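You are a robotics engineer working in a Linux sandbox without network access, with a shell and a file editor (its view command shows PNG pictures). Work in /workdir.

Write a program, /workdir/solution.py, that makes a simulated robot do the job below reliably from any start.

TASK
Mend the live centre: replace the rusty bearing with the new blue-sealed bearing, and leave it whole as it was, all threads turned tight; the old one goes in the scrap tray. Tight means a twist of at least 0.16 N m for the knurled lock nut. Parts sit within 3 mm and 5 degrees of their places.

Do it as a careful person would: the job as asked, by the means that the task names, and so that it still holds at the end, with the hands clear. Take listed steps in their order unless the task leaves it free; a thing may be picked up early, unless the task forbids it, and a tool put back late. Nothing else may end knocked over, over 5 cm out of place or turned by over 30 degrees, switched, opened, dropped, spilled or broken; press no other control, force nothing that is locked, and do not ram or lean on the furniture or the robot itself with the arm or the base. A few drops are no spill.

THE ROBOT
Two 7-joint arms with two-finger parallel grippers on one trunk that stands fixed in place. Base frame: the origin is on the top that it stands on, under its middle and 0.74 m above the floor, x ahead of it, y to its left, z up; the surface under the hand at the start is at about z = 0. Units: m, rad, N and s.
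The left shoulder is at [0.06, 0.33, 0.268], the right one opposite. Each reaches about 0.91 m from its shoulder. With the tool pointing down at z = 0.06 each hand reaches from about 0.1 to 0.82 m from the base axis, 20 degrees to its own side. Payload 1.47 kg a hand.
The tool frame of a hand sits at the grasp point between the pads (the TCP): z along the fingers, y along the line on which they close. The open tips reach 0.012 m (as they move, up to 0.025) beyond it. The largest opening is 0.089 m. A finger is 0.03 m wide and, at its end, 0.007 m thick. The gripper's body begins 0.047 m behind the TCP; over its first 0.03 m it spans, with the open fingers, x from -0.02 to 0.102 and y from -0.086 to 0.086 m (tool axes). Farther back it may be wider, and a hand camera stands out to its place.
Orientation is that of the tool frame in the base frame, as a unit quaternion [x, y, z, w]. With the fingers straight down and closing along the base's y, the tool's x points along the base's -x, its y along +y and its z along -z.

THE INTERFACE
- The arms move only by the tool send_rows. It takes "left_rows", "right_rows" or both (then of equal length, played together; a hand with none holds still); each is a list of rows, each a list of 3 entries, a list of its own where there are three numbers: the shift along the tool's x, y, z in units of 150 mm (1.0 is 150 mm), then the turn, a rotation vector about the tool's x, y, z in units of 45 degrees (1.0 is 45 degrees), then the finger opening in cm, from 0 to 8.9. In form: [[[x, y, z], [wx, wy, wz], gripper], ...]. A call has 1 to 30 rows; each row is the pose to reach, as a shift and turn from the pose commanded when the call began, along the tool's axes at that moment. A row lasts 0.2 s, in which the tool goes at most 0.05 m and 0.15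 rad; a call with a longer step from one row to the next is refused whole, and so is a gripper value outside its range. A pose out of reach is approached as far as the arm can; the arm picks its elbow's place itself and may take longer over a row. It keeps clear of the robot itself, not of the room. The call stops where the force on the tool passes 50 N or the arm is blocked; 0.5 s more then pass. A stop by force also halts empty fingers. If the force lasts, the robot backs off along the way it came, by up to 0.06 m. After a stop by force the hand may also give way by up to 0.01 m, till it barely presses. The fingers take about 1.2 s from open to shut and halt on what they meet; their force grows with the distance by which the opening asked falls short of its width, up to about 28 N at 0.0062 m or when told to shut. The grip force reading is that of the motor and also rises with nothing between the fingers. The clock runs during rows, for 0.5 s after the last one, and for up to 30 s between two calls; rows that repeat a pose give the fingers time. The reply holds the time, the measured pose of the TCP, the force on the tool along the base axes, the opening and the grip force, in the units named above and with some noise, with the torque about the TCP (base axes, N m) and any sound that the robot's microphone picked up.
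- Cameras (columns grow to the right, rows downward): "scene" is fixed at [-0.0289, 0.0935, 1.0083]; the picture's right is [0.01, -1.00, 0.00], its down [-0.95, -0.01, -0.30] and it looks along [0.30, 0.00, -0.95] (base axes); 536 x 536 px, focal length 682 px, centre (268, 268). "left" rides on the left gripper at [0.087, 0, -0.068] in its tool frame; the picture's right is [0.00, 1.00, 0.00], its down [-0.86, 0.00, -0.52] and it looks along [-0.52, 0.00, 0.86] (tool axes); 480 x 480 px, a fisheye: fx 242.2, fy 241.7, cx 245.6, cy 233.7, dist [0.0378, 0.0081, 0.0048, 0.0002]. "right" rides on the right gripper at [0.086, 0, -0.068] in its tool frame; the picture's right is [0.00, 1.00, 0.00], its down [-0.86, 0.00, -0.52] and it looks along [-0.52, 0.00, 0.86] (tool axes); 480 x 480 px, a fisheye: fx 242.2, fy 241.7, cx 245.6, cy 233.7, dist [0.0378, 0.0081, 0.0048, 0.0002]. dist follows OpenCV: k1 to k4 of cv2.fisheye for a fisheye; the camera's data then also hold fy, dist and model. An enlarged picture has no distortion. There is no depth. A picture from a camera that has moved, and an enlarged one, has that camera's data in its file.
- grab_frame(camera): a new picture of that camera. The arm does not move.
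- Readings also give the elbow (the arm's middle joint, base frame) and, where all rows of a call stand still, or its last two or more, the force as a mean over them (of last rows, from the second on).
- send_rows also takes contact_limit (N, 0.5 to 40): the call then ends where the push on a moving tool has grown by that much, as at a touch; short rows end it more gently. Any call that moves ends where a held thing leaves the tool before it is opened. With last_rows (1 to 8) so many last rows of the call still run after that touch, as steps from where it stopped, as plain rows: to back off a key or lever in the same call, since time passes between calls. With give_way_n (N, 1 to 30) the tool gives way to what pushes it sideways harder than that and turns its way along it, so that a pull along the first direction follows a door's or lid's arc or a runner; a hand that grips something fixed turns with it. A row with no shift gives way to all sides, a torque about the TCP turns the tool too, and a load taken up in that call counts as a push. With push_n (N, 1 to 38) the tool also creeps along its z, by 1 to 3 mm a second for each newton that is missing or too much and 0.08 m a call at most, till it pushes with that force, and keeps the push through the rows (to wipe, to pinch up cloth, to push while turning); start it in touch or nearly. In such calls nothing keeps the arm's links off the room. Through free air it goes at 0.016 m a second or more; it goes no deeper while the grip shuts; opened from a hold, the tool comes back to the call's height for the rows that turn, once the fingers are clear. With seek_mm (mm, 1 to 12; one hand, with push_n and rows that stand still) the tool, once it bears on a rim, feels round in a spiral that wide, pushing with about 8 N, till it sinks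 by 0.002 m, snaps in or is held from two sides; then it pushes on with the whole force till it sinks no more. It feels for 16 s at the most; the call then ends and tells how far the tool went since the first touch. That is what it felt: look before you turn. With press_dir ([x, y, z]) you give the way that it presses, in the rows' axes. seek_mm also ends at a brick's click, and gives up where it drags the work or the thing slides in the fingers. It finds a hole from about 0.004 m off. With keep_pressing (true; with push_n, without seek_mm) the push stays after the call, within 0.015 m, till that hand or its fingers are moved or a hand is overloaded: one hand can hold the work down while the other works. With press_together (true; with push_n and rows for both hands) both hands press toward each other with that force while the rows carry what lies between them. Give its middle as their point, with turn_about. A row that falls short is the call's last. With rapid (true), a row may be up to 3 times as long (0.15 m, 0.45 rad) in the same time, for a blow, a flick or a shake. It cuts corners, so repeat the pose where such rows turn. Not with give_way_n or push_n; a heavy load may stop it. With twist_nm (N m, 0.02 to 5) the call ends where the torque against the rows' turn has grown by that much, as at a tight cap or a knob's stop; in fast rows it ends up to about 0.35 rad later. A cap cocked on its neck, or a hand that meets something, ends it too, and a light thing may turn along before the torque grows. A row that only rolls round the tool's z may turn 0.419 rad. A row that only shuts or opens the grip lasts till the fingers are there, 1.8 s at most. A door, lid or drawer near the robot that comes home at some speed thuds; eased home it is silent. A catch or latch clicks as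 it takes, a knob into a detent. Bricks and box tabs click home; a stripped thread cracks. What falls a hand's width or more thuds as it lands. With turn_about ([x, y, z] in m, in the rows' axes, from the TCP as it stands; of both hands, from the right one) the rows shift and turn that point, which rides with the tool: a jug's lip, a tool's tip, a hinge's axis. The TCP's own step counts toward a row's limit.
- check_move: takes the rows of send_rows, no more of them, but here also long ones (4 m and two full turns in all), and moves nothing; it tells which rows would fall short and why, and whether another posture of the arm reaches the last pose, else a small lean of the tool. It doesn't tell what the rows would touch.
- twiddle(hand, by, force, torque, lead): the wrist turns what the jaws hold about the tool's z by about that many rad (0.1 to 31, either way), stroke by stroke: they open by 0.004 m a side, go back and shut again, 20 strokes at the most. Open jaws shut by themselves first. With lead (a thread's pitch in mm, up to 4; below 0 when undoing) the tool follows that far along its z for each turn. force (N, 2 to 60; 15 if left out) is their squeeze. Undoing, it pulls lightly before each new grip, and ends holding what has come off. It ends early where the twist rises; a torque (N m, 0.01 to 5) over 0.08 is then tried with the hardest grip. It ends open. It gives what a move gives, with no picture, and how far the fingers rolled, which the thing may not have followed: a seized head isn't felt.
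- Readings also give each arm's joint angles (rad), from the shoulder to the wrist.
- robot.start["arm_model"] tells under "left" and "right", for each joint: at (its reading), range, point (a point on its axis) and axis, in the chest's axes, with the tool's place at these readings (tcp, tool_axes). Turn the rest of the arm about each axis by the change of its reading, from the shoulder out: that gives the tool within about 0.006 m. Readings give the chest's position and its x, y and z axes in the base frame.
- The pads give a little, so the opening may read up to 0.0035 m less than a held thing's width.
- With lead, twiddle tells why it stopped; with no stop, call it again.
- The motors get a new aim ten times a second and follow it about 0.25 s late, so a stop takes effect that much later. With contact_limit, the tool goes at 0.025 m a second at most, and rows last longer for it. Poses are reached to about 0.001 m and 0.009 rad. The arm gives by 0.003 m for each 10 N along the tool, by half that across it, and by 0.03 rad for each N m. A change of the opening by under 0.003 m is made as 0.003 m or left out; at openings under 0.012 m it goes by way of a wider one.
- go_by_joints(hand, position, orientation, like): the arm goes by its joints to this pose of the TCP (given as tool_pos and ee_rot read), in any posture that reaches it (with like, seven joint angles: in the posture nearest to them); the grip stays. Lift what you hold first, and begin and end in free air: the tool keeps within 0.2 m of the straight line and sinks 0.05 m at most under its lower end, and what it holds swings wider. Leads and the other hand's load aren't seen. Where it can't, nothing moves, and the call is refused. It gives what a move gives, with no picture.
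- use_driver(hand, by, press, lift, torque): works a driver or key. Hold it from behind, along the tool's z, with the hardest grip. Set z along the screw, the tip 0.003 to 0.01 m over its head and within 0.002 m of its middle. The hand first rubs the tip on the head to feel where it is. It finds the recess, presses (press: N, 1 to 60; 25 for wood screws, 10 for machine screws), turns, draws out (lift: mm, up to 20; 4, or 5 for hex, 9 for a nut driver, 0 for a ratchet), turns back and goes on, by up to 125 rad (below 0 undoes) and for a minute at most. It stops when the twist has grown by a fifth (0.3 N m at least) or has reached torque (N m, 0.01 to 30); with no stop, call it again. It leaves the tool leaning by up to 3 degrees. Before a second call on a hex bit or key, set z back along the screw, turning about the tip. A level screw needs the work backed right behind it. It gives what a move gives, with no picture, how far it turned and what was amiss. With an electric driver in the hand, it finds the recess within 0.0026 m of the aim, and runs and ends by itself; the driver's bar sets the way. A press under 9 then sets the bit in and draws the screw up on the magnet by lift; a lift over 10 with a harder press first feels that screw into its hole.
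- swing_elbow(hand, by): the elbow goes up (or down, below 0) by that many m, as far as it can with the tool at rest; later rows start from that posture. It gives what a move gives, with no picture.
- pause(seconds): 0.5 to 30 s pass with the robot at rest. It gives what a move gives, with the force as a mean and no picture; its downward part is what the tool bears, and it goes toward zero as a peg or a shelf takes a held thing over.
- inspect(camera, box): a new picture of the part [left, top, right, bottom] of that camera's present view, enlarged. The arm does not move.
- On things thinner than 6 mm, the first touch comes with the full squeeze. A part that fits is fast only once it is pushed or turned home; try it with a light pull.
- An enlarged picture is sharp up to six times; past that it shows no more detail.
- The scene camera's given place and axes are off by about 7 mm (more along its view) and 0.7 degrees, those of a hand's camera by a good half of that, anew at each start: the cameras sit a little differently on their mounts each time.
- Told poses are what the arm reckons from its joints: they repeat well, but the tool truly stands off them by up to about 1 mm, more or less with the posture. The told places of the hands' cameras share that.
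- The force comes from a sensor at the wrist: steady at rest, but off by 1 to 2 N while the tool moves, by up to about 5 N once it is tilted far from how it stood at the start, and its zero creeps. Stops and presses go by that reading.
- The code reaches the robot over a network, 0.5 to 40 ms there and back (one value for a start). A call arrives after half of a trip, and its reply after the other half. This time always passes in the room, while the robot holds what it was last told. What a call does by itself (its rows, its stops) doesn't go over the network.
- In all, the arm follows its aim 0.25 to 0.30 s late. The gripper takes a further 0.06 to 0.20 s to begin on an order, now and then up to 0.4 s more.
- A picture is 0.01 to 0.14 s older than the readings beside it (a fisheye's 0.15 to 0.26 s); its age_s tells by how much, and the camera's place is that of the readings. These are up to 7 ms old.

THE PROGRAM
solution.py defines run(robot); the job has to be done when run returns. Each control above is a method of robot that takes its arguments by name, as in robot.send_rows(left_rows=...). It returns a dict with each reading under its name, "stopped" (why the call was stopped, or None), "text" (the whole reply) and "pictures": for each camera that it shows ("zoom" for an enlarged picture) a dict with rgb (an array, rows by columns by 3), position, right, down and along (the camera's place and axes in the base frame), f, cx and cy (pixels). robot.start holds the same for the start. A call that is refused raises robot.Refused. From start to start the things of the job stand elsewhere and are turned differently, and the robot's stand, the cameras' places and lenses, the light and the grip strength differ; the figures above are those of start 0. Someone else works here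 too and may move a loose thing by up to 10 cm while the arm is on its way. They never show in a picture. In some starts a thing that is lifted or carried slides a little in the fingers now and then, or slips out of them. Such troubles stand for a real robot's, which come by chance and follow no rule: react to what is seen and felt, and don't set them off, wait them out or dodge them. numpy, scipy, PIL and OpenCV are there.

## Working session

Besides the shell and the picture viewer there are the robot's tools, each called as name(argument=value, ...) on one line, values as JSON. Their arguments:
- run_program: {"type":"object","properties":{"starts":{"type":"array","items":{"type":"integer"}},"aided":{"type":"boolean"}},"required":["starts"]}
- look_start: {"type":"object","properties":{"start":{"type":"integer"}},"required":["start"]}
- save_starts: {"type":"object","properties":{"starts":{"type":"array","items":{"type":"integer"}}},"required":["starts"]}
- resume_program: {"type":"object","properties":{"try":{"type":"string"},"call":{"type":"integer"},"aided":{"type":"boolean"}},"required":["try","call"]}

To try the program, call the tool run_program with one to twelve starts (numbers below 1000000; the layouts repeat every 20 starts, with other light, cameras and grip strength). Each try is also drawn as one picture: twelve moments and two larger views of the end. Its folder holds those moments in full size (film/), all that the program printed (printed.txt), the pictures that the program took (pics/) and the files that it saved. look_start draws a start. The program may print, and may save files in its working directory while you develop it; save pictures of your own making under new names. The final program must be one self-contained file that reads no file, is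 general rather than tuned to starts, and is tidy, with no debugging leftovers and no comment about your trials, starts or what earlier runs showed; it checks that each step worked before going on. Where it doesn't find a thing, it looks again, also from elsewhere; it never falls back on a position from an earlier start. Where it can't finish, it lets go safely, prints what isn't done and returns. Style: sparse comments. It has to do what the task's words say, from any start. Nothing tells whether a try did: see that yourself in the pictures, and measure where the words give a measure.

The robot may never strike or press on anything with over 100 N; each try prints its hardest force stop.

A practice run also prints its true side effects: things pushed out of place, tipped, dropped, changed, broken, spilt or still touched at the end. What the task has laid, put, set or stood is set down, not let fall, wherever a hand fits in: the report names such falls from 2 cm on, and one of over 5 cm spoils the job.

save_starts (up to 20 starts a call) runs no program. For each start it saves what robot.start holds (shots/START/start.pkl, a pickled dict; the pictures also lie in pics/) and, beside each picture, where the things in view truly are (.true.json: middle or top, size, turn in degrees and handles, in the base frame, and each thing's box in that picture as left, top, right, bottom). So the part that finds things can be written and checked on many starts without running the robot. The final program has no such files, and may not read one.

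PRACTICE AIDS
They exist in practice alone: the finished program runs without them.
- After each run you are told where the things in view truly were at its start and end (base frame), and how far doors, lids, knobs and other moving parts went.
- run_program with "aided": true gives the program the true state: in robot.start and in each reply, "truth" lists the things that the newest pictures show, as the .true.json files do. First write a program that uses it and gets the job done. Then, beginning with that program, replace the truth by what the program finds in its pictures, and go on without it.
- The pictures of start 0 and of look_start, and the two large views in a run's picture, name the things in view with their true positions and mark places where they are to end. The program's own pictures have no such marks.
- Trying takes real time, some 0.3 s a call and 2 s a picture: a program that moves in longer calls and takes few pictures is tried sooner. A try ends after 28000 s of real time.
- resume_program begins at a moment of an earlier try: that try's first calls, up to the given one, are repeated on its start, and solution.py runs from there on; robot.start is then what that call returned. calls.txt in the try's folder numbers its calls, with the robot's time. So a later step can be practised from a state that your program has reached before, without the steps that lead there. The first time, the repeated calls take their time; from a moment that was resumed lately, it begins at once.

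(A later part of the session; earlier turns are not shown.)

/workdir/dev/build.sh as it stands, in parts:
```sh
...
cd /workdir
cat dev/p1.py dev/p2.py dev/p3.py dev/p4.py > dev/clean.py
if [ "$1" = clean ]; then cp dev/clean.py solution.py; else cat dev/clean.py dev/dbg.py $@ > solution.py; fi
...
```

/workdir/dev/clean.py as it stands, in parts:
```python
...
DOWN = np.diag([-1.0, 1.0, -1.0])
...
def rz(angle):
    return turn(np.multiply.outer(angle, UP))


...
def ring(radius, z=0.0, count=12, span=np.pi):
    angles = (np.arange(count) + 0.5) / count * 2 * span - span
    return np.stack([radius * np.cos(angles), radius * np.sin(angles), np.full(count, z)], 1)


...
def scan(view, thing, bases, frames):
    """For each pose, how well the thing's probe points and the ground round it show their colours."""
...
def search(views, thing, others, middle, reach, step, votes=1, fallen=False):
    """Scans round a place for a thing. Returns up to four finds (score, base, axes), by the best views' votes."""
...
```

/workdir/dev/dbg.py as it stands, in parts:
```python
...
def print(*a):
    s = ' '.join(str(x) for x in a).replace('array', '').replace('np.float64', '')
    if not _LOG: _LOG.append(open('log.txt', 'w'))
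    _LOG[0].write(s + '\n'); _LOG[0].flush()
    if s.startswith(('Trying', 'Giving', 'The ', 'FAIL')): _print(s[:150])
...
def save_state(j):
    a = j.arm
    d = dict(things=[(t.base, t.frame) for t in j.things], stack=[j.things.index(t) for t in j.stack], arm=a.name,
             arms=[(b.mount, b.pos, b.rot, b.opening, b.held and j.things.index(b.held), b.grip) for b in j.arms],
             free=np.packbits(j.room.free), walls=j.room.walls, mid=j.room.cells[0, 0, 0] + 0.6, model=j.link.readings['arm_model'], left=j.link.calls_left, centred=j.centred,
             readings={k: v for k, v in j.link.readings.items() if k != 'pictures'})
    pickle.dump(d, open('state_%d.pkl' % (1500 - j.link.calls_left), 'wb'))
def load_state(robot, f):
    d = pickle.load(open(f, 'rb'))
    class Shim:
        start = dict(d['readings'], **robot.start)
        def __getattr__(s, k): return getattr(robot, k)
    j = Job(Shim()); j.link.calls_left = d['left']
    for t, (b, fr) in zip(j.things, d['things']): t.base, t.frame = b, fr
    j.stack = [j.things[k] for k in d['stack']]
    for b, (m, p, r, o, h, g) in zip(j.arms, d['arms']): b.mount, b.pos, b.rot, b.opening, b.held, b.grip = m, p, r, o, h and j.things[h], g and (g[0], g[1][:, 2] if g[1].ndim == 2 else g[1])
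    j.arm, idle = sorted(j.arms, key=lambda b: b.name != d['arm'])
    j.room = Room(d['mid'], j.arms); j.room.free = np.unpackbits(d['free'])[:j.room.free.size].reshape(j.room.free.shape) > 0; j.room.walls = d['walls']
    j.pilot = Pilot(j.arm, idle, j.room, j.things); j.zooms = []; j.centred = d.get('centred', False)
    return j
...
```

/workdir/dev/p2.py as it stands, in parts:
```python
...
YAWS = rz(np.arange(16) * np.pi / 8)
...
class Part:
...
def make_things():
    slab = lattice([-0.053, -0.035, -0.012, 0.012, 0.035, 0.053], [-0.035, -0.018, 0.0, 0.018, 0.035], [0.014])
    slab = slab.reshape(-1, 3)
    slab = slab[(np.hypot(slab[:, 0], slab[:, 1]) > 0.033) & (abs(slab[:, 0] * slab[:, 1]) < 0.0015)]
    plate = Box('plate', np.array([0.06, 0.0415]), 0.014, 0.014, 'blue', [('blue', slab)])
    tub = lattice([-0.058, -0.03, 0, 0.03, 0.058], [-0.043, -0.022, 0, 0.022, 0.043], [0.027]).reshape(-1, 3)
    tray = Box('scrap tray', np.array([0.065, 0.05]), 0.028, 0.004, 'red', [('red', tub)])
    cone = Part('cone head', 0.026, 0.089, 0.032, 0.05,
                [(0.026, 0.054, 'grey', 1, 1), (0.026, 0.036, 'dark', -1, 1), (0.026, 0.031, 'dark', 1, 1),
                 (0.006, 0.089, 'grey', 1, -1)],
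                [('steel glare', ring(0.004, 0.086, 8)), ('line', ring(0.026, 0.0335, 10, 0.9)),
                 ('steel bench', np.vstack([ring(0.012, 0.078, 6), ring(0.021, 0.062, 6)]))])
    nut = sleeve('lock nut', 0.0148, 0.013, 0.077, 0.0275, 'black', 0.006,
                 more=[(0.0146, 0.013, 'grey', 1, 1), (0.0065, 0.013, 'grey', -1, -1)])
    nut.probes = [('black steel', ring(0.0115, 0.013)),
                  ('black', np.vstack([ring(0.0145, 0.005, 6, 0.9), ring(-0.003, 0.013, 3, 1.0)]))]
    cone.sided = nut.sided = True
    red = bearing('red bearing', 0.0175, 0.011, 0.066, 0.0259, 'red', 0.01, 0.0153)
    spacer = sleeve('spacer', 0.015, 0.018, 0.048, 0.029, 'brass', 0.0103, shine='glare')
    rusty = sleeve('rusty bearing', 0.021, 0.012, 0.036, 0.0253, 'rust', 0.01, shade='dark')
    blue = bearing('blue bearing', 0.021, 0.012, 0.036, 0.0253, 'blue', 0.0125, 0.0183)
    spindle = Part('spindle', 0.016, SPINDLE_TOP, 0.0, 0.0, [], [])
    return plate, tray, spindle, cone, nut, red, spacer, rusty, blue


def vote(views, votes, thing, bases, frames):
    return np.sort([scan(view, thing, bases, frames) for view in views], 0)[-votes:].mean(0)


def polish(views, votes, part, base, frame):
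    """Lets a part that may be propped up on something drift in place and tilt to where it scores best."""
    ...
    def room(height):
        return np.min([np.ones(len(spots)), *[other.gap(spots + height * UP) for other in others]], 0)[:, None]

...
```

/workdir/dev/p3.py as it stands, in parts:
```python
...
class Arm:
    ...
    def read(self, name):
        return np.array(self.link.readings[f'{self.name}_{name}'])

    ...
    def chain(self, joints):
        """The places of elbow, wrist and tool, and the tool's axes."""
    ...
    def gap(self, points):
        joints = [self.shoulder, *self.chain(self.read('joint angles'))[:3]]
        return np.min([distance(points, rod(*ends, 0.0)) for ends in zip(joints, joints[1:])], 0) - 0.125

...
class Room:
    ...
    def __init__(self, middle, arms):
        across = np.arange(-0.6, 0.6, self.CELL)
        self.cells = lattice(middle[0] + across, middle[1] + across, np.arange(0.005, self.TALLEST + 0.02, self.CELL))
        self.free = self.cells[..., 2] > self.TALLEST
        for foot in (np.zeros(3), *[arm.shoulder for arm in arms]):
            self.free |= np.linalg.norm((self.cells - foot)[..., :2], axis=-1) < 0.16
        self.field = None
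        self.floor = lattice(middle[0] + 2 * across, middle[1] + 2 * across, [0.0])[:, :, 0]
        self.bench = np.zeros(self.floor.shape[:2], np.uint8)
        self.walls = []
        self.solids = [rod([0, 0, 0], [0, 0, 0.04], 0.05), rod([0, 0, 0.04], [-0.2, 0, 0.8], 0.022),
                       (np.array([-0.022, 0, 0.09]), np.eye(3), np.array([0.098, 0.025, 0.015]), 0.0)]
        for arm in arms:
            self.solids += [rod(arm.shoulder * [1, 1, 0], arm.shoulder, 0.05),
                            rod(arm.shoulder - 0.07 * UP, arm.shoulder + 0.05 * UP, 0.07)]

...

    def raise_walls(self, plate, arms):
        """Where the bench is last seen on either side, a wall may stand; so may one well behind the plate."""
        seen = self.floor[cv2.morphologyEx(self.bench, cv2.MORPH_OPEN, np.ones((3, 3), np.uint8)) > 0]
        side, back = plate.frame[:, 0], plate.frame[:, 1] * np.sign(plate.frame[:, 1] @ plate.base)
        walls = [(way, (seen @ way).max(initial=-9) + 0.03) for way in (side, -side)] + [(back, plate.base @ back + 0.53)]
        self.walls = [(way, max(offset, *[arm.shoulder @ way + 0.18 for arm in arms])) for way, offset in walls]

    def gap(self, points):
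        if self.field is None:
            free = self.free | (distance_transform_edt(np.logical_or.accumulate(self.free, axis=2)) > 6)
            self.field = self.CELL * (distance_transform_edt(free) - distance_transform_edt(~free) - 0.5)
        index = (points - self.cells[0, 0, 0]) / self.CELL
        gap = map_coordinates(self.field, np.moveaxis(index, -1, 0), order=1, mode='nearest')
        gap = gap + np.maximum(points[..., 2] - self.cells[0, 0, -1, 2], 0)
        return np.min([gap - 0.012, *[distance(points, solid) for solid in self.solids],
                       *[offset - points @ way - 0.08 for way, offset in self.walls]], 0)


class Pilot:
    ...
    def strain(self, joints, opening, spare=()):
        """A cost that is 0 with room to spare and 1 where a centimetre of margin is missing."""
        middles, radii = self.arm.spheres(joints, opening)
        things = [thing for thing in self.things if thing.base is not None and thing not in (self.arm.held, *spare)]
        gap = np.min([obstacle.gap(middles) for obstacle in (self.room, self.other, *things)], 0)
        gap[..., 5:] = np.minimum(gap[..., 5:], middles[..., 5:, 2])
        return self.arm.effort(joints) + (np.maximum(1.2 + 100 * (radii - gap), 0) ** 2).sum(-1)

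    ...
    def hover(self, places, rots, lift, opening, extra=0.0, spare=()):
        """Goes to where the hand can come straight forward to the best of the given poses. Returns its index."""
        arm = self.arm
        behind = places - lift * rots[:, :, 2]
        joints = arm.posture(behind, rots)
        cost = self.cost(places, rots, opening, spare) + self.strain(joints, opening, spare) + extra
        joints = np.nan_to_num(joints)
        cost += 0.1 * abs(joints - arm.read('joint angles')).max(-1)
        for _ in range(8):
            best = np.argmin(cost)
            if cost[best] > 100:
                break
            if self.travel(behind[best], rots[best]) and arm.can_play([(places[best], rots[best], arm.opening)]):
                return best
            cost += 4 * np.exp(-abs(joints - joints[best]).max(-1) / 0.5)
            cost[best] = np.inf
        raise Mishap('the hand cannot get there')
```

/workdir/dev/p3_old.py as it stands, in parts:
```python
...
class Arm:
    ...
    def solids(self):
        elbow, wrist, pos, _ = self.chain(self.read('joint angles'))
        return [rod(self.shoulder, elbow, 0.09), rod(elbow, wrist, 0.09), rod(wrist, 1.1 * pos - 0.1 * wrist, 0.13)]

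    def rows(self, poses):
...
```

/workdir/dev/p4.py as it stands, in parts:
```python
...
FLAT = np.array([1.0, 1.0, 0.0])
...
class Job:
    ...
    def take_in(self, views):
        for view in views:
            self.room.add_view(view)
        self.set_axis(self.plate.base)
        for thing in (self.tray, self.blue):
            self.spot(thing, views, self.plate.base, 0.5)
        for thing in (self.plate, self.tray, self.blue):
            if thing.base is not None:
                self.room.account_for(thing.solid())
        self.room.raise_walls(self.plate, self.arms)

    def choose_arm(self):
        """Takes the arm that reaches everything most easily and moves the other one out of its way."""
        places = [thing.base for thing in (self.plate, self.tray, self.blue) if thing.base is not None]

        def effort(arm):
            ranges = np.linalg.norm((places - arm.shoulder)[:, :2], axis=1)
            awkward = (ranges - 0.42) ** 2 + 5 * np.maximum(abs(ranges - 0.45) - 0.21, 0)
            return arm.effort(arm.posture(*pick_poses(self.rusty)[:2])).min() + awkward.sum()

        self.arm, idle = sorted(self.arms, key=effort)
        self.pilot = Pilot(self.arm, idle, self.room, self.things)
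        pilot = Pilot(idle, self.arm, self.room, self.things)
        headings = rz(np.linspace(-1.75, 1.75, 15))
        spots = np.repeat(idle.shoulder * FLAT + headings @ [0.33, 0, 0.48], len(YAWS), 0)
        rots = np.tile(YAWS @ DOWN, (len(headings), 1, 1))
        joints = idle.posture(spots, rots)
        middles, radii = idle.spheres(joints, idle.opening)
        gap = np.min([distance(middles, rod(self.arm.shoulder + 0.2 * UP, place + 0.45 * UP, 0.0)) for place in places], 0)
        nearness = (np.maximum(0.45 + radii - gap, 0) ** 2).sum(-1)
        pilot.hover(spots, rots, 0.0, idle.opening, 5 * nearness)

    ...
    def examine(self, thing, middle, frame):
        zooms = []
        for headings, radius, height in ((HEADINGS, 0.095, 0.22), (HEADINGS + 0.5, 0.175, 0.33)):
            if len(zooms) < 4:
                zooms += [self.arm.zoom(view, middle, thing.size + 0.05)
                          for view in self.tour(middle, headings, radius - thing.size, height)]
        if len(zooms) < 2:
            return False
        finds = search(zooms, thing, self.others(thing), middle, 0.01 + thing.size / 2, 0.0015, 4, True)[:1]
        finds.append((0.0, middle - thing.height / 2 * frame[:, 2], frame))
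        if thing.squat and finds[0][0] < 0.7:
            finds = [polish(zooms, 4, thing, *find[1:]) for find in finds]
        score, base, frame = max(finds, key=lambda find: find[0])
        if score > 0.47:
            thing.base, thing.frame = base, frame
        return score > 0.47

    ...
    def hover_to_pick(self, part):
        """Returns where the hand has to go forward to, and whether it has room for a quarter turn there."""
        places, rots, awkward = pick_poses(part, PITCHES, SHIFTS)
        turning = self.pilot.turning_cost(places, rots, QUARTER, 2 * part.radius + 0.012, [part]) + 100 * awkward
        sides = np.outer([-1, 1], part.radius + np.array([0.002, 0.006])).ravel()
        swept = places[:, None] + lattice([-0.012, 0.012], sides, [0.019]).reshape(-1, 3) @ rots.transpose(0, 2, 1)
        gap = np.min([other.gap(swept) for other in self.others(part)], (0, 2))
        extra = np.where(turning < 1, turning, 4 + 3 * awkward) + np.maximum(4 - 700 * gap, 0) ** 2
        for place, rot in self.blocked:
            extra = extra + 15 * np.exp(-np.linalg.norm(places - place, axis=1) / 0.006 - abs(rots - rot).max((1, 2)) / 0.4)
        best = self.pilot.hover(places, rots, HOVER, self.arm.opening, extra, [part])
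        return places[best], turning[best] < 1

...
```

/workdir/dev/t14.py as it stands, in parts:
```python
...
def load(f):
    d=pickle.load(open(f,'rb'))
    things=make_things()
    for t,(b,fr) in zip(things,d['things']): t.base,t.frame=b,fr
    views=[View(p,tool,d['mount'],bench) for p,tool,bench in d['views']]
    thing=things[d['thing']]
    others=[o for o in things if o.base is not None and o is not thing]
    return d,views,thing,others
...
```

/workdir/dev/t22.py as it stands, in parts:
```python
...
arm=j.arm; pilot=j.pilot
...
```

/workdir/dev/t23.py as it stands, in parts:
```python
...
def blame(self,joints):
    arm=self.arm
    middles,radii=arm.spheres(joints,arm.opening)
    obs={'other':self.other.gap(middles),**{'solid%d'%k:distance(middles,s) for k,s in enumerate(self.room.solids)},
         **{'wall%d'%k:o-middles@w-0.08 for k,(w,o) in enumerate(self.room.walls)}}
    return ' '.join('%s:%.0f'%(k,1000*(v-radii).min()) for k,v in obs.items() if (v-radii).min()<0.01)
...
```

```bash
cd /workdir; cat > dev/ed.py <<'E'
def edit(f, pairs):
    s=open(f).read()
    for a,b in pairs:
        assert s.count(a)==1,(f,a,s.count(a))
        s=s.replace(a,b)
    open(f,'w').write(s)
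E
python3 - <<'E'
exec(open('dev/ed.py').read())
edit('dev/p2.py',[
("""    return np.sort([scan(view, thing, bases, frames) for view in views], 0)[-votes:].mean(0)
""","""    batches = np.array_split(np.arange(len(bases)), len(bases) // 20000 + 1)
    scores = [np.concatenate([scan(view, thing, bases[k], frames[k]) for k in batches]) for view in views]
    return np.sort(scores, 0)[-votes:].mean(0)
"""),
("shine='glare')","shine='glare', shade='dark')"),
])
edit('dev/p3.py',[
("""        joints = [self.shoulder, *self.chain(self.read('joint angles'))[:3]]
""","""        elbow, wrist, pos, _ = self.chain(self.read('joint angles'))
        joints = [0.7 * self.shoulder + 0.3 * elbow, elbow, wrist, pos]
"""),
("""        side, back = plate.frame[:, 0], plate.frame[:, 1] * np.sign(plate.frame[:, 1] @ plate.base)
        walls = [(way, (seen @ way).max(initial=-9) + 0.03) for way in (side, -side)] + [(back, plate.base @ back + 0.53)]
        self.walls = [(way, max(offset, *[arm.shoulder @ way + 0.18 for arm in arms])) for way, offset in walls]
""","""        side, back = plate.frame[:, 0], plate.frame[:, 1] * np.sign(plate.frame[:, 1] @ (plate.base + [0.2, 0, 0]))
        walls = [(way, (seen @ way).max(initial=-9) - 0.05) for way in (side, -side)]
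        walls.append((back, plate.base @ back + 0.45))
        self.walls = [(way, max(offset, (self.visited @ way).max() + 0.1)) for way, offset in walls]
"""),
("    def raise_walls(self, plate, arms):","    def raise_walls(self, plate):"),
("        self.walls = []\n","""        self.walls = []
        self.visited = np.array([[arm.shoulder, *arm.chain(arm.read('joint angles'))[:3]] for arm in arms])
"""),
("offset - points @ way - 0.08 for","offset - points @ way for"),
("""        cost = self.cost(places, rots, opening, spare) + self.strain(joints, opening, spare) + extra
""","""        on_the_way = [self.cost(places + share * (behind - places), rots, opening, spare) for share in (0.3, 0.6, 1)]
        cost = self.cost(places, rots, opening, spare) + np.max(on_the_way, 0) + extra
"""),
])
edit('dev/p4.py',[
("self.room.raise_walls(self.plate, self.arms)","self.room.raise_walls(self.plate)"),
("""        headings = rz(np.linspace(-1.75, 1.75, 15))
        spots = np.repeat(idle.shoulder * FLAT + headings @ [0.33, 0, 0.48], len(YAWS), 0)
        rots = np.tile(YAWS @ DOWN, (len(headings), 1, 1))
""","""        spots = np.concatenate([ring(radius, 0.48, 15, 1.85) for radius in (0.27, 0.33, 0.4)])
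        spots, rots = np.repeat(idle.shoulder * FLAT + spots, len(YAWS), 0), np.tile(YAWS @ DOWN, (len(spots), 1, 1))
"""),
("5 * nearness)","15 * nearness)"),
("""        finds.append((0.0, middle - thing.height / 2 * frame[:, 2], frame))
        if thing.squat and finds[0][0] < 0.7:
            finds = [polish(zooms, 4, thing, *find[1:]) for find in finds]
        score, base, frame = max(finds, key=lambda find: find[0])
""","""        finds.append((0.0, middle - thing.height / 2 * frame[:, 2], frame))
        score, base, frame = finds[0]
        if thing.squat and score < 0.7:
            best = max([polish(zooms, 4, thing, *find[1:]) for find in finds], key=lambda find: find[0])
            if best[0] > score + 0.12 or score < 0.47:
                score, base, frame = best
"""),
("""        extra = np.where(turning < 1, turning, 4 + 3 * awkward) + np.maximum(4 - 700 * gap, 0) ** 2
""","""        slanted = rots[:, 2, 2] > -0.998
        extra = np.where(turning < 1, turning, 3 + 3 * awkward + 3 * slanted * (part.frame[2, 2] > 0.99))
        extra += np.maximum(4 - 700 * gap, 0) ** 2
"""),
])
E
sed -i 's/-0.08 for k,(w,o)/ for k,(w,o)/' dev/t22.py dev/t23.py; sed -i "s/j.room.walls = d\['walls'\]/j.room.walls = [(w, o - 0.08 * (not d.get('v2'))) for w, o in d['walls']]/; s/free=np.packbits/v2=1, free=np.packbits/" dev/dbg.py; dev/build.sh; python3 dev/t23.py $(ls shots | sort -n); python3 dev/t18.py '024_start84' | head -4;  python3 dev/t18.py '024_start90' | grep spacer
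```

```text
1415 solution.py
0 idle right from [0.39 0.03 0.34] to [ 0.45 -0.43  0.48] cost 8.7 (1.1 6.4) [-0.25 -0.14 -0.    1.45  0.    1.83 -1.42] wall1:1 plate [0.28 0.16] walls [1.02, 0.16, 0.67]
1 idle left from [0.37 0.43 0.32] to [0.36 0.6  0.48] cost 4.0 (0.0 3.6) [-0.74 -0.14 -0.    1.45 -0.    1.83 -1.53]  plate [0.26 0.17] walls [0.35, 0.85, 0.65]
2 idle right from [0.46 0.01 0.32] to [ 0.39 -0.33  0.48] cost 0.1 (0.0 0.0) [ 0.   -0.36 -0.    1.66  0.    1.84 -2.36]  plate [0.2  0.51] walls [1.35, 0.11, 0.6]
3 idle right from [0.46 0.01 0.34] to [ 0.45 -0.43  0.48] cost 7.6 (0.7 6.1) [-0.25 -0.14 -0.    1.45  0.    1.83 -1.42] wall1:4 plate [0.27 0.16] walls [1.02, 0.16, 0.66]
4 idle left from [0.38 0.37 0.34] to [0.36 0.6  0.48] cost 3.9 (0.0 3.5) [-0.74 -0.14 -0.    1.45 -0.    1.83 -1.53]  plate [0.26 0.15] walls [0.35, 0.85, 0.65]
5 idle left from [0.37 0.12 0.38] to [0.45 0.43 0.48] cost 4.0 (0.0 3.8) [-0.25 -0.14 -0.    1.45 -0.    1.83  0.15]  plate [ 0.21 -0.  ] walls [0.2, 1.1, 0.6]
6 idle right from [ 0.37 -0.13  0.36] to [ 0.41 -0.52  0.48] cost 9.4 (0.0 9.2) [-0.49 -0.14 -0.    1.45  0.    1.83  0.29]  plate [0.21 0.01] walls [0.87, 0.33, 0.6]
7 idle right from [0.32 0.04 0.39] to [ 0.45 -0.23  0.48] cost 0.1 (0.0 0.0) [ 0.25 -0.14 -0.    1.45  0.    1.83 -2.89]  plate [0.21 0.51] walls [1.37, 0.31, 0.6]
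8 idle left from [ 0.39 -0.06  0.33] to [0.46 0.33 0.48] cost 2.4 (0.0 2.1) [-0.   -0.14 -0.    1.45 -0.    1.83  0.39]  plate [ 0.22 -0.1 ] walls [0.1, 1.3, 0.61]
9 idle right from [0.32 0.04 0.38] to [ 0.45 -0.23  0.48] cost 0.1 (0.0 0.0) [ 0.25 -0.14 -0.    1.45  0.    1.83 -2.89]  plate [0.23 0.5 ] walls [1.38, 0.32, 0.62]
10 idle right from [0.31 0.06 0.4 ] to [ 0.45 -0.23  0.48] cost 0.1 (0.0 0.0) [ 0.25 -0.14 -0.    1.45  0.    1.83 -2.89]  plate [0.21 0.52] walls [1.36, 0.3, 0.6]
11 idle right from [0.32 0.04 0.39] to [ 0.41 -0.52  0.48] cost 3.5 (0.0 3.3) [-0.49 -0.14 -0.    1.45  0.    1.83 -2.46]  plate [0.26 0.16] walls [1.02, 0.26, 0.66]
12 idle right from [ 0.37 -0.5   0.36] to [-0.   -0.73  0.48] cost 4.2 (0.0 4.0) [-1.73 -0.14 -0.    1.45  0.    1.83  0.63]  plate [ 0.21 -0.09] walls [0.76, 0.91, 0.6]
13 idle right from [ 0.46 -0.02  0.32] to [ 0.45 -0.43  0.48] cost 7.0 (0.1 6.7) [-0.25 -0.14 -0.    1.45  0.    1.83 -2.21] wall1:9 plate [0.26 0.15] walls [1.01, 0.17, 0.65]
14 idle left from [0.46 0.03 0.34] to [0.38 0.25 0.48] cost 6.4 (0.0 6.2) [ 0.25 -0.36 -0.    1.66 -0.    1.84 -1.72] wall2:10 plate [ 0.14 -0.06] walls [0.2, 1.6, 0.26]
15 idle right from [0.39 0.05 0.35] to [ 0.45 -0.23  0.48] cost 0.1 (0.0 0.0) [ 0.25 -0.14 -0.    1.45  0.    1.83 -2.5 ]  plate [0.2  0.51] walls [1.37, 0.17, 0.59]
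16 idle right from [ 0.46 -0.01  0.35] to [ 0.26 -0.51  0.48] cost 5.6 (0.4 4.8) [-0.74 -0.54 -0.    1.8   0.    1.89 -1.92] wall1:7 plate [0.26 0.15] walls [0.99, 0.28, 0.73]
17 idle right from [0.39 0.   0.39] to [ 0.45 -0.23  0.48] cost 0.0 (0.0 0.0) [ 0.25 -0.14 -0.    1.45  0.    1.83 -2.5 ]  plate [0.21 0.5 ] walls [1.36, 0.32, 0.6]
18 idle right from [0.32 0.03 0.4 ] to [ 0.3  -0.55  0.48] cost 2.5 (0.1 2.1) [-0.74 -0.36 -0.    1.66  0.    1.84 -2.7 ] wall1:9 plate [0.27 0.17] walls [1.01, 0.29, 0.66]
19 idle right from [0.32 0.03 0.4 ] to [ 0.45 -0.23  0.48] cost 0.1 (0.0 0.0) [ 0.25 -0.14 -0.    1.45  0.    1.83 -2.89]  plate [0.21 0.51] walls [1.37, 0.31, 0.6]
34 idle left from [ 0.39 -0.02  0.38] to [0.41 0.14 0.48] cost 5.5 (0.0 5.3) [ 0.49 -0.14 -0.    1.45 -0.    1.83  0.1 ]  plate [ 0.12 -0.07] walls [0.1, 1.55, 0.18]
54 idle left from [0.32 0.04 0.37] to [0.38 0.25 0.48] cost 7.0 (0.4 6.1) [ 0.25 -0.36 -0.    1.66 -0.    1.84 -2.5 ] wall0:10 wall2:6 plate [ 0.15 -0.06] walls [0.14, 1.56, 0.21]
74 idle left from [ 0.46 -0.01  0.3 ] to [0.45 0.23 0.48] cost 4.4 (0.2 3.9) [ 0.25 -0.14 -0.    1.45 -0.    1.83 -2.11] wall2:8 plate [ 0.15 -0.07] walls [0.11, 1.46, 0.11]
81 idle left from [0.38 0.51 0.3 ] to [0.36 0.6  0.48] cost 3.4 (0.0 3.0) [-0.74 -0.14 -0.    1.45 -0.    1.83 -1.53]  plate [0.26 0.15] walls [0.35, 0.95, 0.65]
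84 idle left from [0.38 0.34 0.4 ] to [0.36 0.6  0.48] cost 3.9 (0.0 3.6) [-0.74 -0.14 -0.    1.45 -0.    1.83 -2.7 ]  plate [0.27 0.17] walls [0.35, 0.79, 0.66]
85 idle left from [0.37 0.12 0.39] to [0.45 0.43 0.48] cost 3.9 (0.0 3.7) [-0.25 -0.14 -0.    1.45 -0.    1.83  0.15]  plate [ 0.2  -0.01] walls [0.2, 1.08, 0.59]
87 idle right from [0.39 0.03 0.36] to [ 0.45 -0.23  0.48] cost 0.1 (0.0 0.0) [ 0.25 -0.14 -0.    1.45  0.    1.83 -2.89]  plate [0.21 0.51] walls [1.37, 0.29, 0.6]
88 idle left from [ 0.39 -0.05  0.31] to [0.46 0.33 0.48] cost 2.0 (0.0 1.7) [-0.   -0.14 -0.    1.45 -0.    1.83  0.79]  plate [ 0.2 -0.1] walls [0.12, 1.58, 0.59]
90 idle right from [0.39 0.05 0.33] to [ 0.45 -0.23  0.48] cost 0.1 (0.0 0.0) [ 0.25 -0.14 -0.    1.45  0.    1.83 -2.89]  plate [0.22 0.52] walls [1.38, 0.3, 0.62]
94 idle left from [0.39 0.04 0.3 ] to [0.41 0.14 0.48] cost 5.7 (0.0 5.5) [ 0.49 -0.14 -0.    1.45 -0.    1.83  0.1 ]  plate [ 0.12 -0.06] walls [0.11, 1.58, 0.24]
98 idle right from [0.39 0.02 0.37] to [ 0.45 -0.43  0.48] cost 4.1 (0.0 3.9) [-0.25 -0.14 -0.    1.45  0.    1.83  0.15]  plate [0.25 0.18] walls [1.04, 0.2, 0.64]
114 idle left from [0.32 0.03 0.41] to [0.41 0.14 0.48] cost 6.9 (0.0 6.6) [ 0.49 -0.14 -0.    1.45 -0.    1.83  0.1 ]  plate [ 0.14 -0.06] walls [0.12, 1.58, 0.26]
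134 idle left from [0.39 0.01 0.4 ] to [0.41 0.14 0.48] cost 7.5 (0.0 7.2) [ 0.49 -0.14 -0.    1.45 -0.    1.83  0.49]  plate [ 0.14 -0.04] walls [0.1, 1.61, 0.27]
024_start84/search_146.pkl spacer 5 [('0.68', [0.242, 0.125, 0.023], 0)] T ([0.243, 0.124, 0.023], 0)
024_start84/search_165.pkl spacer 5 [('0.58', [0.243, 0.125, 0.023], 0), ('0.72', [0.243, 0.126, 0.022], 18)] T ([0.243, 0.124, 0.023], 0)
024_start84/search_194.pkl spacer 5 [('0.66', [0.242, 0.124, 0.023], 0)] T ([0.243, 0.124, 0.023], 0)
024_start84/search_213.pkl spacer 5 [('0.58', [0.242, 0.126, 0.023], 0), ('0.69', [0.243, 0.126, 0.021], 20)] T ([0.243, 0.124, 0.023], 0)
024_start90/search_314.pkl spacer 5 [('0.76', [0.195, 0.548, 0.023], 0)] T ([0.196, 0.548, 0.023], 0)
024_start90/search_328.pkl spacer 4 [('0.58', [0.196, 0.55, 0.023], 0), ('0.66', [0.196, 0.55, 0.025], 14)] T ([0.196, 0.548, 0.023], 0)
024_start90/search_356.pkl spacer 5 [('0.76', [0.196, 0.551, 0.023], 0)] T ([0.196, 0.548, 0.023], 0)
024_start90/search_370.pkl spacer 4 [('0.59', [0.196, 0.55, 0.023], 0), ('0.67', [0.197, 0.549, 0.022], 13)] T ([0.196, 0.548, 0.023], 0)
024_start90/search_400.pkl spacer 5 [('0.76', [0.194, 0.551, 0.023], 0)] T ([0.196, 0.548, 0.023], 0)
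024_start90/search_414.pkl spacer 4 [('0.60', [0.196, 0.55, 0.023], 0), ('0.68', [0.196, 0.549, 0.021], 11)] T ([0.196, 0.548, 0.023], 0)
024_start90/search_448.pkl spacer 6 [('0.89', [0.268, 0.641, 0.015], 89)] T ([0.269, 0.64, 0.015], 90)
024_start90/search_475.pkl spacer 9 [('0.93', [0.268, 0.642, 0.015], 89), ('0.98', [0.267, 0.642, 0.014], 88)] T ([0.269, 0.64, 0.015], 90)
024_start90/search_507.pkl spacer 6 [('0.91', [0.252, 0.703, 0.009], 0)] T ([0.251, 0.7, 0.009], 0)
024_start90/search_524.pkl spacer 5 [('0.86', [0.251, 0.702, 0.009], 0), ('0.90', [0.251, 0.702, 0.011], 9)] T ([0.251, 0.7, 0.009], 0)
```

```bash
cd /workdir; cat > dev/t24.py <<'E'
import sys; sys.argv.append('x')
exec(open('/workdir/dev/t14.py').read().split("if __name__")[0])
for f in sorted(glob.glob('/workdir/runs/%s/search_*.pkl'%sys.argv[1]),key=lambda f:(f.split('search_')[0],int(f.split('_')[-1][:-4]))):
    d,views,thing,others=load(f)
    if d['args'][1]>0.1 or not thing.squat: continue
    t=d.get('truth')
    al=search(views,thing,others,*d['args'])[:1]
    if not al or al[0][0]>0.7: continue
    if t and np.linalg.norm(t['centre']-d['args'][0])>0.04: 
        p=polish(views,4,thing,*al[0][1:])
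        if p[0]>0.42: print(f[14:],thing.name,'FALSE? %.2f %.2f'%(al[0][0],p[0]),d['args'][0],t['centre'])
        continue
    al.append(polish(views,4,thing,*al[0][1:]))
    fmt=lambda L:[('%.2f'%s,(b+thing.height/2*fr[:,2]).round(3).tolist(),int(np.degrees(np.arccos(min(1,fr[2,2]))))) for s,b,fr in L]
    print(f[14:],thing.name,len(views),fmt(al),'T',t and (t['centre'],t['tilt']))
E
timeout 550 python3 dev/t24.py '0*'
```

```text
017_start8/search_511.pkl blue bearing FALSE? 0.24 0.58 [ 0.215 -0.13   0.02 ] [0.163, 0.048, 0.006]
017_start8/search_700.pkl blue bearing FALSE? 0.24 0.58 [ 0.223 -0.132  0.02 ] [0.163, 0.048, 0.006]
023_start65/search_417.pkl rusty bearing 4 [('0.70', [0.221, -0.367, 0.006], 0), ('1.00', [0.226, -0.369, 0.017], 25)] T ([0.224, -0.369, 0.014], 169)
023_start65/search_487.pkl rusty bearing 4 [('0.69', [0.224, -0.367, 0.021], 89), ('0.76', [0.224, -0.366, 0.014], 81)] T ([0.224, -0.367, 0.014], 169)
023_start74/search_167.pkl lock nut 4 [('0.67', [-0.081, -0.306, 0.006], 0), ('0.72', [-0.081, -0.305, 0.005], 29)] T ([-0.081, -0.306, 0.007], 180)
023_start74/search_550.pkl blue bearing 5 [('0.55', [0.081, 0.113, 0.021], 89), ('0.88', [0.082, 0.111, 0.023], 89)] T ([0.082, 0.112, 0.021], 90)
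024_start84/search_165.pkl spacer 5 [('0.58', [0.243, 0.125, 0.023], 0), ('0.72', [0.243, 0.126, 0.022], 18)] T ([0.243, 0.124, 0.023], 0)
024_start84/search_213.pkl spacer 5 [('0.58', [0.242, 0.126, 0.023], 0), ('0.69', [0.243, 0.126, 0.021], 20)] T ([0.243, 0.124, 0.023], 0)
024_start84/search_255.pkl spacer 4 [('0.39', [0.243, 0.125, 0.023], 0), ('0.53', [0.243, 0.126, 0.023], 19)] T ([0.243, 0.124, 0.023], 0)
024_start84/search_320.pkl spacer 5 [('0.55', [0.243, 0.125, 0.023], 0), ('0.69', [0.243, 0.125, 0.022], 19)] T ([0.243, 0.124, 0.023], 0)
024_start84/search_362.pkl spacer 5 [('0.61', [0.243, 0.125, 0.023], 0), ('0.71', [0.243, 0.125, 0.023], 19)] T ([0.243, 0.124, 0.023], 0)
024_start84/search_407.pkl spacer 5 [('0.60', [0.243, 0.125, 0.023], 0), ('0.73', [0.243, 0.126, 0.022], 17)] T ([0.243, 0.124, 0.023], 0)
024_start84/search_453.pkl spacer 5 [('0.58', [0.243, 0.125, 0.023], 0), ('0.72', [0.244, 0.125, 0.023], 18)] T ([0.243, 0.124, 0.023], 0)
024_start85/search_138.pkl lock nut 5 [('0.64', [0.17, 0.041, 0.02], 0), ('0.81', [0.168, 0.041, 0.021], 18)] T ([0.169, 0.041, 0.021], 0)
024_start90/search_328.pkl spacer 4 [('0.58', [0.196, 0.55, 0.023], 0), ('0.66', [0.196, 0.55, 0.025], 14)] T ([0.196, 0.548, 0.023], 0)
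024_start90/search_370.pkl spacer 4 [('0.59', [0.196, 0.55, 0.023], 0), ('0.67', [0.197, 0.549, 0.022], 13)] T ([0.196, 0.548, 0.023], 0)
024_start90/search_414.pkl spacer 4 [('0.60', [0.196, 0.55, 0.023], 0), ('0.68', [0.196, 0.549, 0.021], 11)] T ([0.196, 0.548, 0.023], 0)
```

```bash
cd /workdir && ls dev runs && cat dev/build.sh dev/seed.sh && cat dev/p1.py
```

```text
dev:
build.sh
clean.py
col.py
dbg.py
ed.py
kin0.py
kin1.py
lay.py
lib0.py
load.py
mk.py
mont.py
o.png
o1.png
p1.py
p1_v1.py
p1_v2.py
p2.py
p2_v1.py
p2_v2.py
p3.py
p3_old.py
p3_v1.py
p3_v2.py
p4.py
p4_old.py
p4_v1.py
p4_v2.py
room8.png
scratch_005.py
seed.sh
t1.py
t10.py
t11.py
t12.py
t13.py
t14.py
t15.py
t16.py
t17.py
t18.py
t19.py
t2.py
t20.py
t21.py
t22.py
t23.py
t24.py
t3.py
t4.py
t5.py
t6.py
t7.py
t8.py
t9.py
trunk.py
trunk2.py
wall.py
x0.py
x1.py
x2.py
x3.py
x4.py
x5.py

runs:
002_start3
003_start3
004_start3
005_start12
005_start7
006_start7
007_start0
007_start7
008_start0
008_start14
008_start5
008_start8
009_start5
010_start14
011_start14
012_start0
012_start5
012_start7
012_start8
013_start8
014_start8
015_start0
015_start1
015_start14
015_start18
015_start4
015_start5
016_start8
017_start8
018_start21
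018_start22
018_start25
018_start28
018_start34
018_start38
019_start38
020_start28
020_start34
020_start38
020_start43
020_start44
020_start46
020_start47
020_start52
021_start34
022_start34
023_start61
023_start64
023_start65
023_start67
023_start68
023_start74
024_start81
024_start84
024_start85
024_start87
024_start88
024_start90
024_start94
024_start98
#!/bin/bash
cd /workdir
cat dev/p1.py dev/p2.py dev/p3.py dev/p4.py > dev/clean.py
if [ "$1" = clean ]; then cp dev/clean.py solution.py; else cat dev/clean.py dev/dbg.py $@ > solution.py; fi
python3 -c "import solution" && wc -l solution.py
#!/bin/bash
cd /workdir; echo "$1" > dev/x0.py; dev/build.sh dev/x0.py ${2:-dev/x1.py}
"""Mend the live centre: strip the spindle, swap the rusty bearing for the blue one and build it up again."""
import time
from contextlib import suppress
from dataclasses import dataclass, replace

import cv2
import numpy as np
from scipy.ndimage import distance_transform_edt, map_coordinates, maximum_filter
from scipy.optimize import least_squares
from scipy.spatial.transform import Rotation

UP = np.array([0.0, 0.0, 1.0])
DOWN = np.diag([-1.0, 1.0, -1.0])


def unit(v):
    return v / (np.linalg.norm(v, axis=-1, keepdims=True) + 1e-12)


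def dot(a, b):
    return (a * b).sum(-1)


def turn(vector):
    return Rotation.from_rotvec(np.reshape(vector, (-1, 3))).as_matrix().reshape(*np.shape(vector), 3)


def rz(angle):
    return turn(np.multiply.outer(angle, UP))


def ry(angle):
    return turn(np.multiply.outer(angle, [0.0, 1.0, 0.0]))


def ring(radius, z=0.0, count=12, span=np.pi):
    angles = (np.arange(count) + 0.5) / count * 2 * span - span
    return np.stack([radius * np.cos(angles), radius * np.sin(angles), np.full(count, z)], 1)


def lattice(*axes):
    return np.stack(np.meshgrid(*axes, indexing='ij'), -1)


# ---------------------------------------------------------------- seeing

# A colour is a measure of red, blue, lightness and local contrast, taken against the green bench, and the span over
# which it sets in.
COLOURS = {
    'bench': (lambda r, b, v, c: -np.hypot(r, b) + np.minimum(v + 1.5, 0), -0.15, -0.09),
    'open': (lambda r, b, v, c: cv2.erode(-np.hypot(r, b) + np.minimum(v + 1.5, 0), np.ones((5, 5))), -0.16, -0.12),
    'blue': (lambda r, b, v, c: b - r, 0.1, 0.28),
    'not-blue': (lambda r, b, v, c: r - b, -0.4, -0.2),
    'red': (lambda r, b, v, c: r + np.minimum(b, 0), 0.35, 0.55),
    'not-red': (lambda r, b, v, c: -r, -0.65, -0.45),
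    'brass': (lambda r, b, v, c: -b, 0.2, 0.45),
    'glare': (lambda r, b, v, c: v, 0.35, 0.5),
    'rust': (lambda r, b, v, c: -np.hypot(r - 0.44, b), -0.24, -0.15),
    'grey': (lambda r, b, v, c: r + b, 0.08, 0.22),
    'steel': (lambda r, b, v, c: -np.hypot(r - 0.22, b - 0.14) + np.minimum(v + 0.6, 0), -0.2, -0.13),
    'dark': (lambda r, b, v, c: -v, 0.5, 0.85),
    'black': (lambda r, b, v, c: -v - 4 * np.maximum(np.maximum(abs(r - b), r) - 0.28, 0), 0.5, 0.8),
    'line': (lambda r, b, v, c: -c, 0.04, 0.16),
}


class View:
    """A picture, with its camera's place corrected by a shift and a turn in the axes of the tool that carries it."""

    def __init__(self, picture, tool=(np.full(3, 9.0), np.eye(3)), mount=np.zeros(6), bench=None):
        logs = np.log(cv2.GaussianBlur(picture['rgb'].astype(np.float32), (0, 0), 0.7) + 8)
        tint = np.dstack([logs[..., 0] - logs[..., 1], logs[..., 2] - logs[..., 1], logs[..., 1]])
        if bench is None:
            green = (tint[..., 0] < -0.08) & (tint[..., 0] + tint[..., 1] < -0.2) & (tint[..., 1] < -0.03)
            green &= tint[..., 2] > 3.5
            bench = np.median(tint[green], 0) if green.sum() > 300 else np.array([-0.17, -0.17, 4.9])
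        self.picture, self.tool, self.bench = picture, tool, bench
        self.tint = [*np.moveaxis(tint - bench, -1, 0), tint[..., 2] - cv2.GaussianBlur(tint[..., 2], (0, 0), 4)]
        self.layers = {}
        self.remount(mount)

    def remount(self, mount):
        told = np.array([self.picture[k] for k in ('right', 'down', 'along')]).T
        self.eye = np.array(self.picture['position']) + self.tool[1] @ mount[:3]
        self.axes = turn(self.tool[1] @ mount[3:]) @ told

    def project(self, points):
        x, y, z = np.moveaxis((points - self.eye) @ self.axes, -1, 0)
        lens = self.picture
        if lens.get('model') == 'fisheye':
            off = np.hypot(x, y) + 1e-12
            angle = np.minimum(np.arctan2(off, z), 1.6)
            scale = angle * np.polyval([*lens['dist'][::-1], 1], angle ** 2) / off
        else:
            scale = 1 / np.maximum(z, 1e-4)
        return np.stack([lens['cx'] + lens['f'] * scale * x, lens['cy'] + lens.get('fy', lens['f']) * scale * y], -1)

    def behind_hand(self, points):
        eye, local = (self.eye - self.tool[0]) @ self.tool[1], (points - self.tool[0]) @ self.tool[1]
        crossing = eye + (local - eye) * (eye[0] - 0.015) / (eye[0] - local[..., :1] + 1e-9)
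        return (local[..., 0] < 0.015) & (abs(crossing[..., 1]) < 0.08) & (abs(crossing[..., 2] + 0.04) < 0.066)

    def measure(self, colour, points):
        if colour not in self.layers:
            self.layers[colour] = COLOURS[colour][0](*self.tint)
        column, row = np.moveaxis(self.project(points) - 0.5, -1, 0)
        return map_coordinates(self.layers[colour], [row, column], order=1, cval=np.nan)

    def shows(self, colours, points):
        """How surely, from 0 to 1, the points appear in one of the colours."""
        sure = 0.0
        for colour in colours.split():
            _, low, high = COLOURS[colour]
            sure = np.fmax(sure, (self.measure(colour, points) - low) / (high - low))
        return np.minimum(sure, 1)


def scan(view, thing, bases, frames):
    """For each pose, how well the thing's probe points and the ground round it show their colours."""
    bases, frames = thing.facing(bases, frames, view.eye)
    score = 1.0 * ~view.behind_hand(bases + thing.height * frames[:, :, 2])
    for colour, points in thing.probes:
        keep = score > 0.15
        score[keep] *= view.shows(colour, bases[keep, None] + points @ frames[keep].transpose(0, 2, 1)).mean(1)
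    keep = score > 0.15
    score[keep] *= view.shows(thing.ground, thing.outskirts(bases[keep], frames[keep], view)).mean(1)
    return score * keep


def fit(model, start, spread, reaches):
    """Moves a model's edges onto those in its views. Returns its parameters and the share of edges that match."""
    x, share = np.array(start, float), 0.0
    for reach in reaches:
        steps = np.linspace(-reach, reach, 41)
        marks = []
        for view, points, outward, along, colour, seen in model(x):
            across = unit(np.cross(unit(points - view.eye), along))
            across *= np.sign(dot(across, outward))[:, None]
            values = view.measure(colour, points[:, None] + steps[:, None] * across[:, None])
            falls = np.nan_to_num(values[:, :-4] - values[:, 4:])
            pick = np.argmax(falls * np.exp(-0.5 * (steps[2:-2] / reach) ** 2), 1)
            strength = falls[np.arange(len(pick)), pick] / (COLOURS[colour][2] - COLOURS[colour][1])
            rays = unit(points + steps[2:-2][pick, None] * across - view.eye) @ view.axes
            marks.append((rays, seen * np.clip(4 * strength - 0.2, 0, 1), seen & np.isfinite(values[:, 20])))

        def misses(x):
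            return np.concatenate([dot(points - view.eye, unit(np.cross(rays @ view.axes.T, along)))
                                   for (view, points, _, along, _, _), (rays, _, _) in zip(model(x), marks)])

        weights = np.concatenate([mark[1] for mark in marks])
        scale = reach / 6
        x = least_squares(lambda x: np.concatenate([misses(x) * weights / scale, (x - start) / spread]), x,
                          loss='cauchy', x_scale=spread, max_nfev=12).x
        share = (weights * (abs(misses(x)) < reach / 2)).sum() / max(sum(mark[2].sum() for mark in marks), 1)
    return x, share
```

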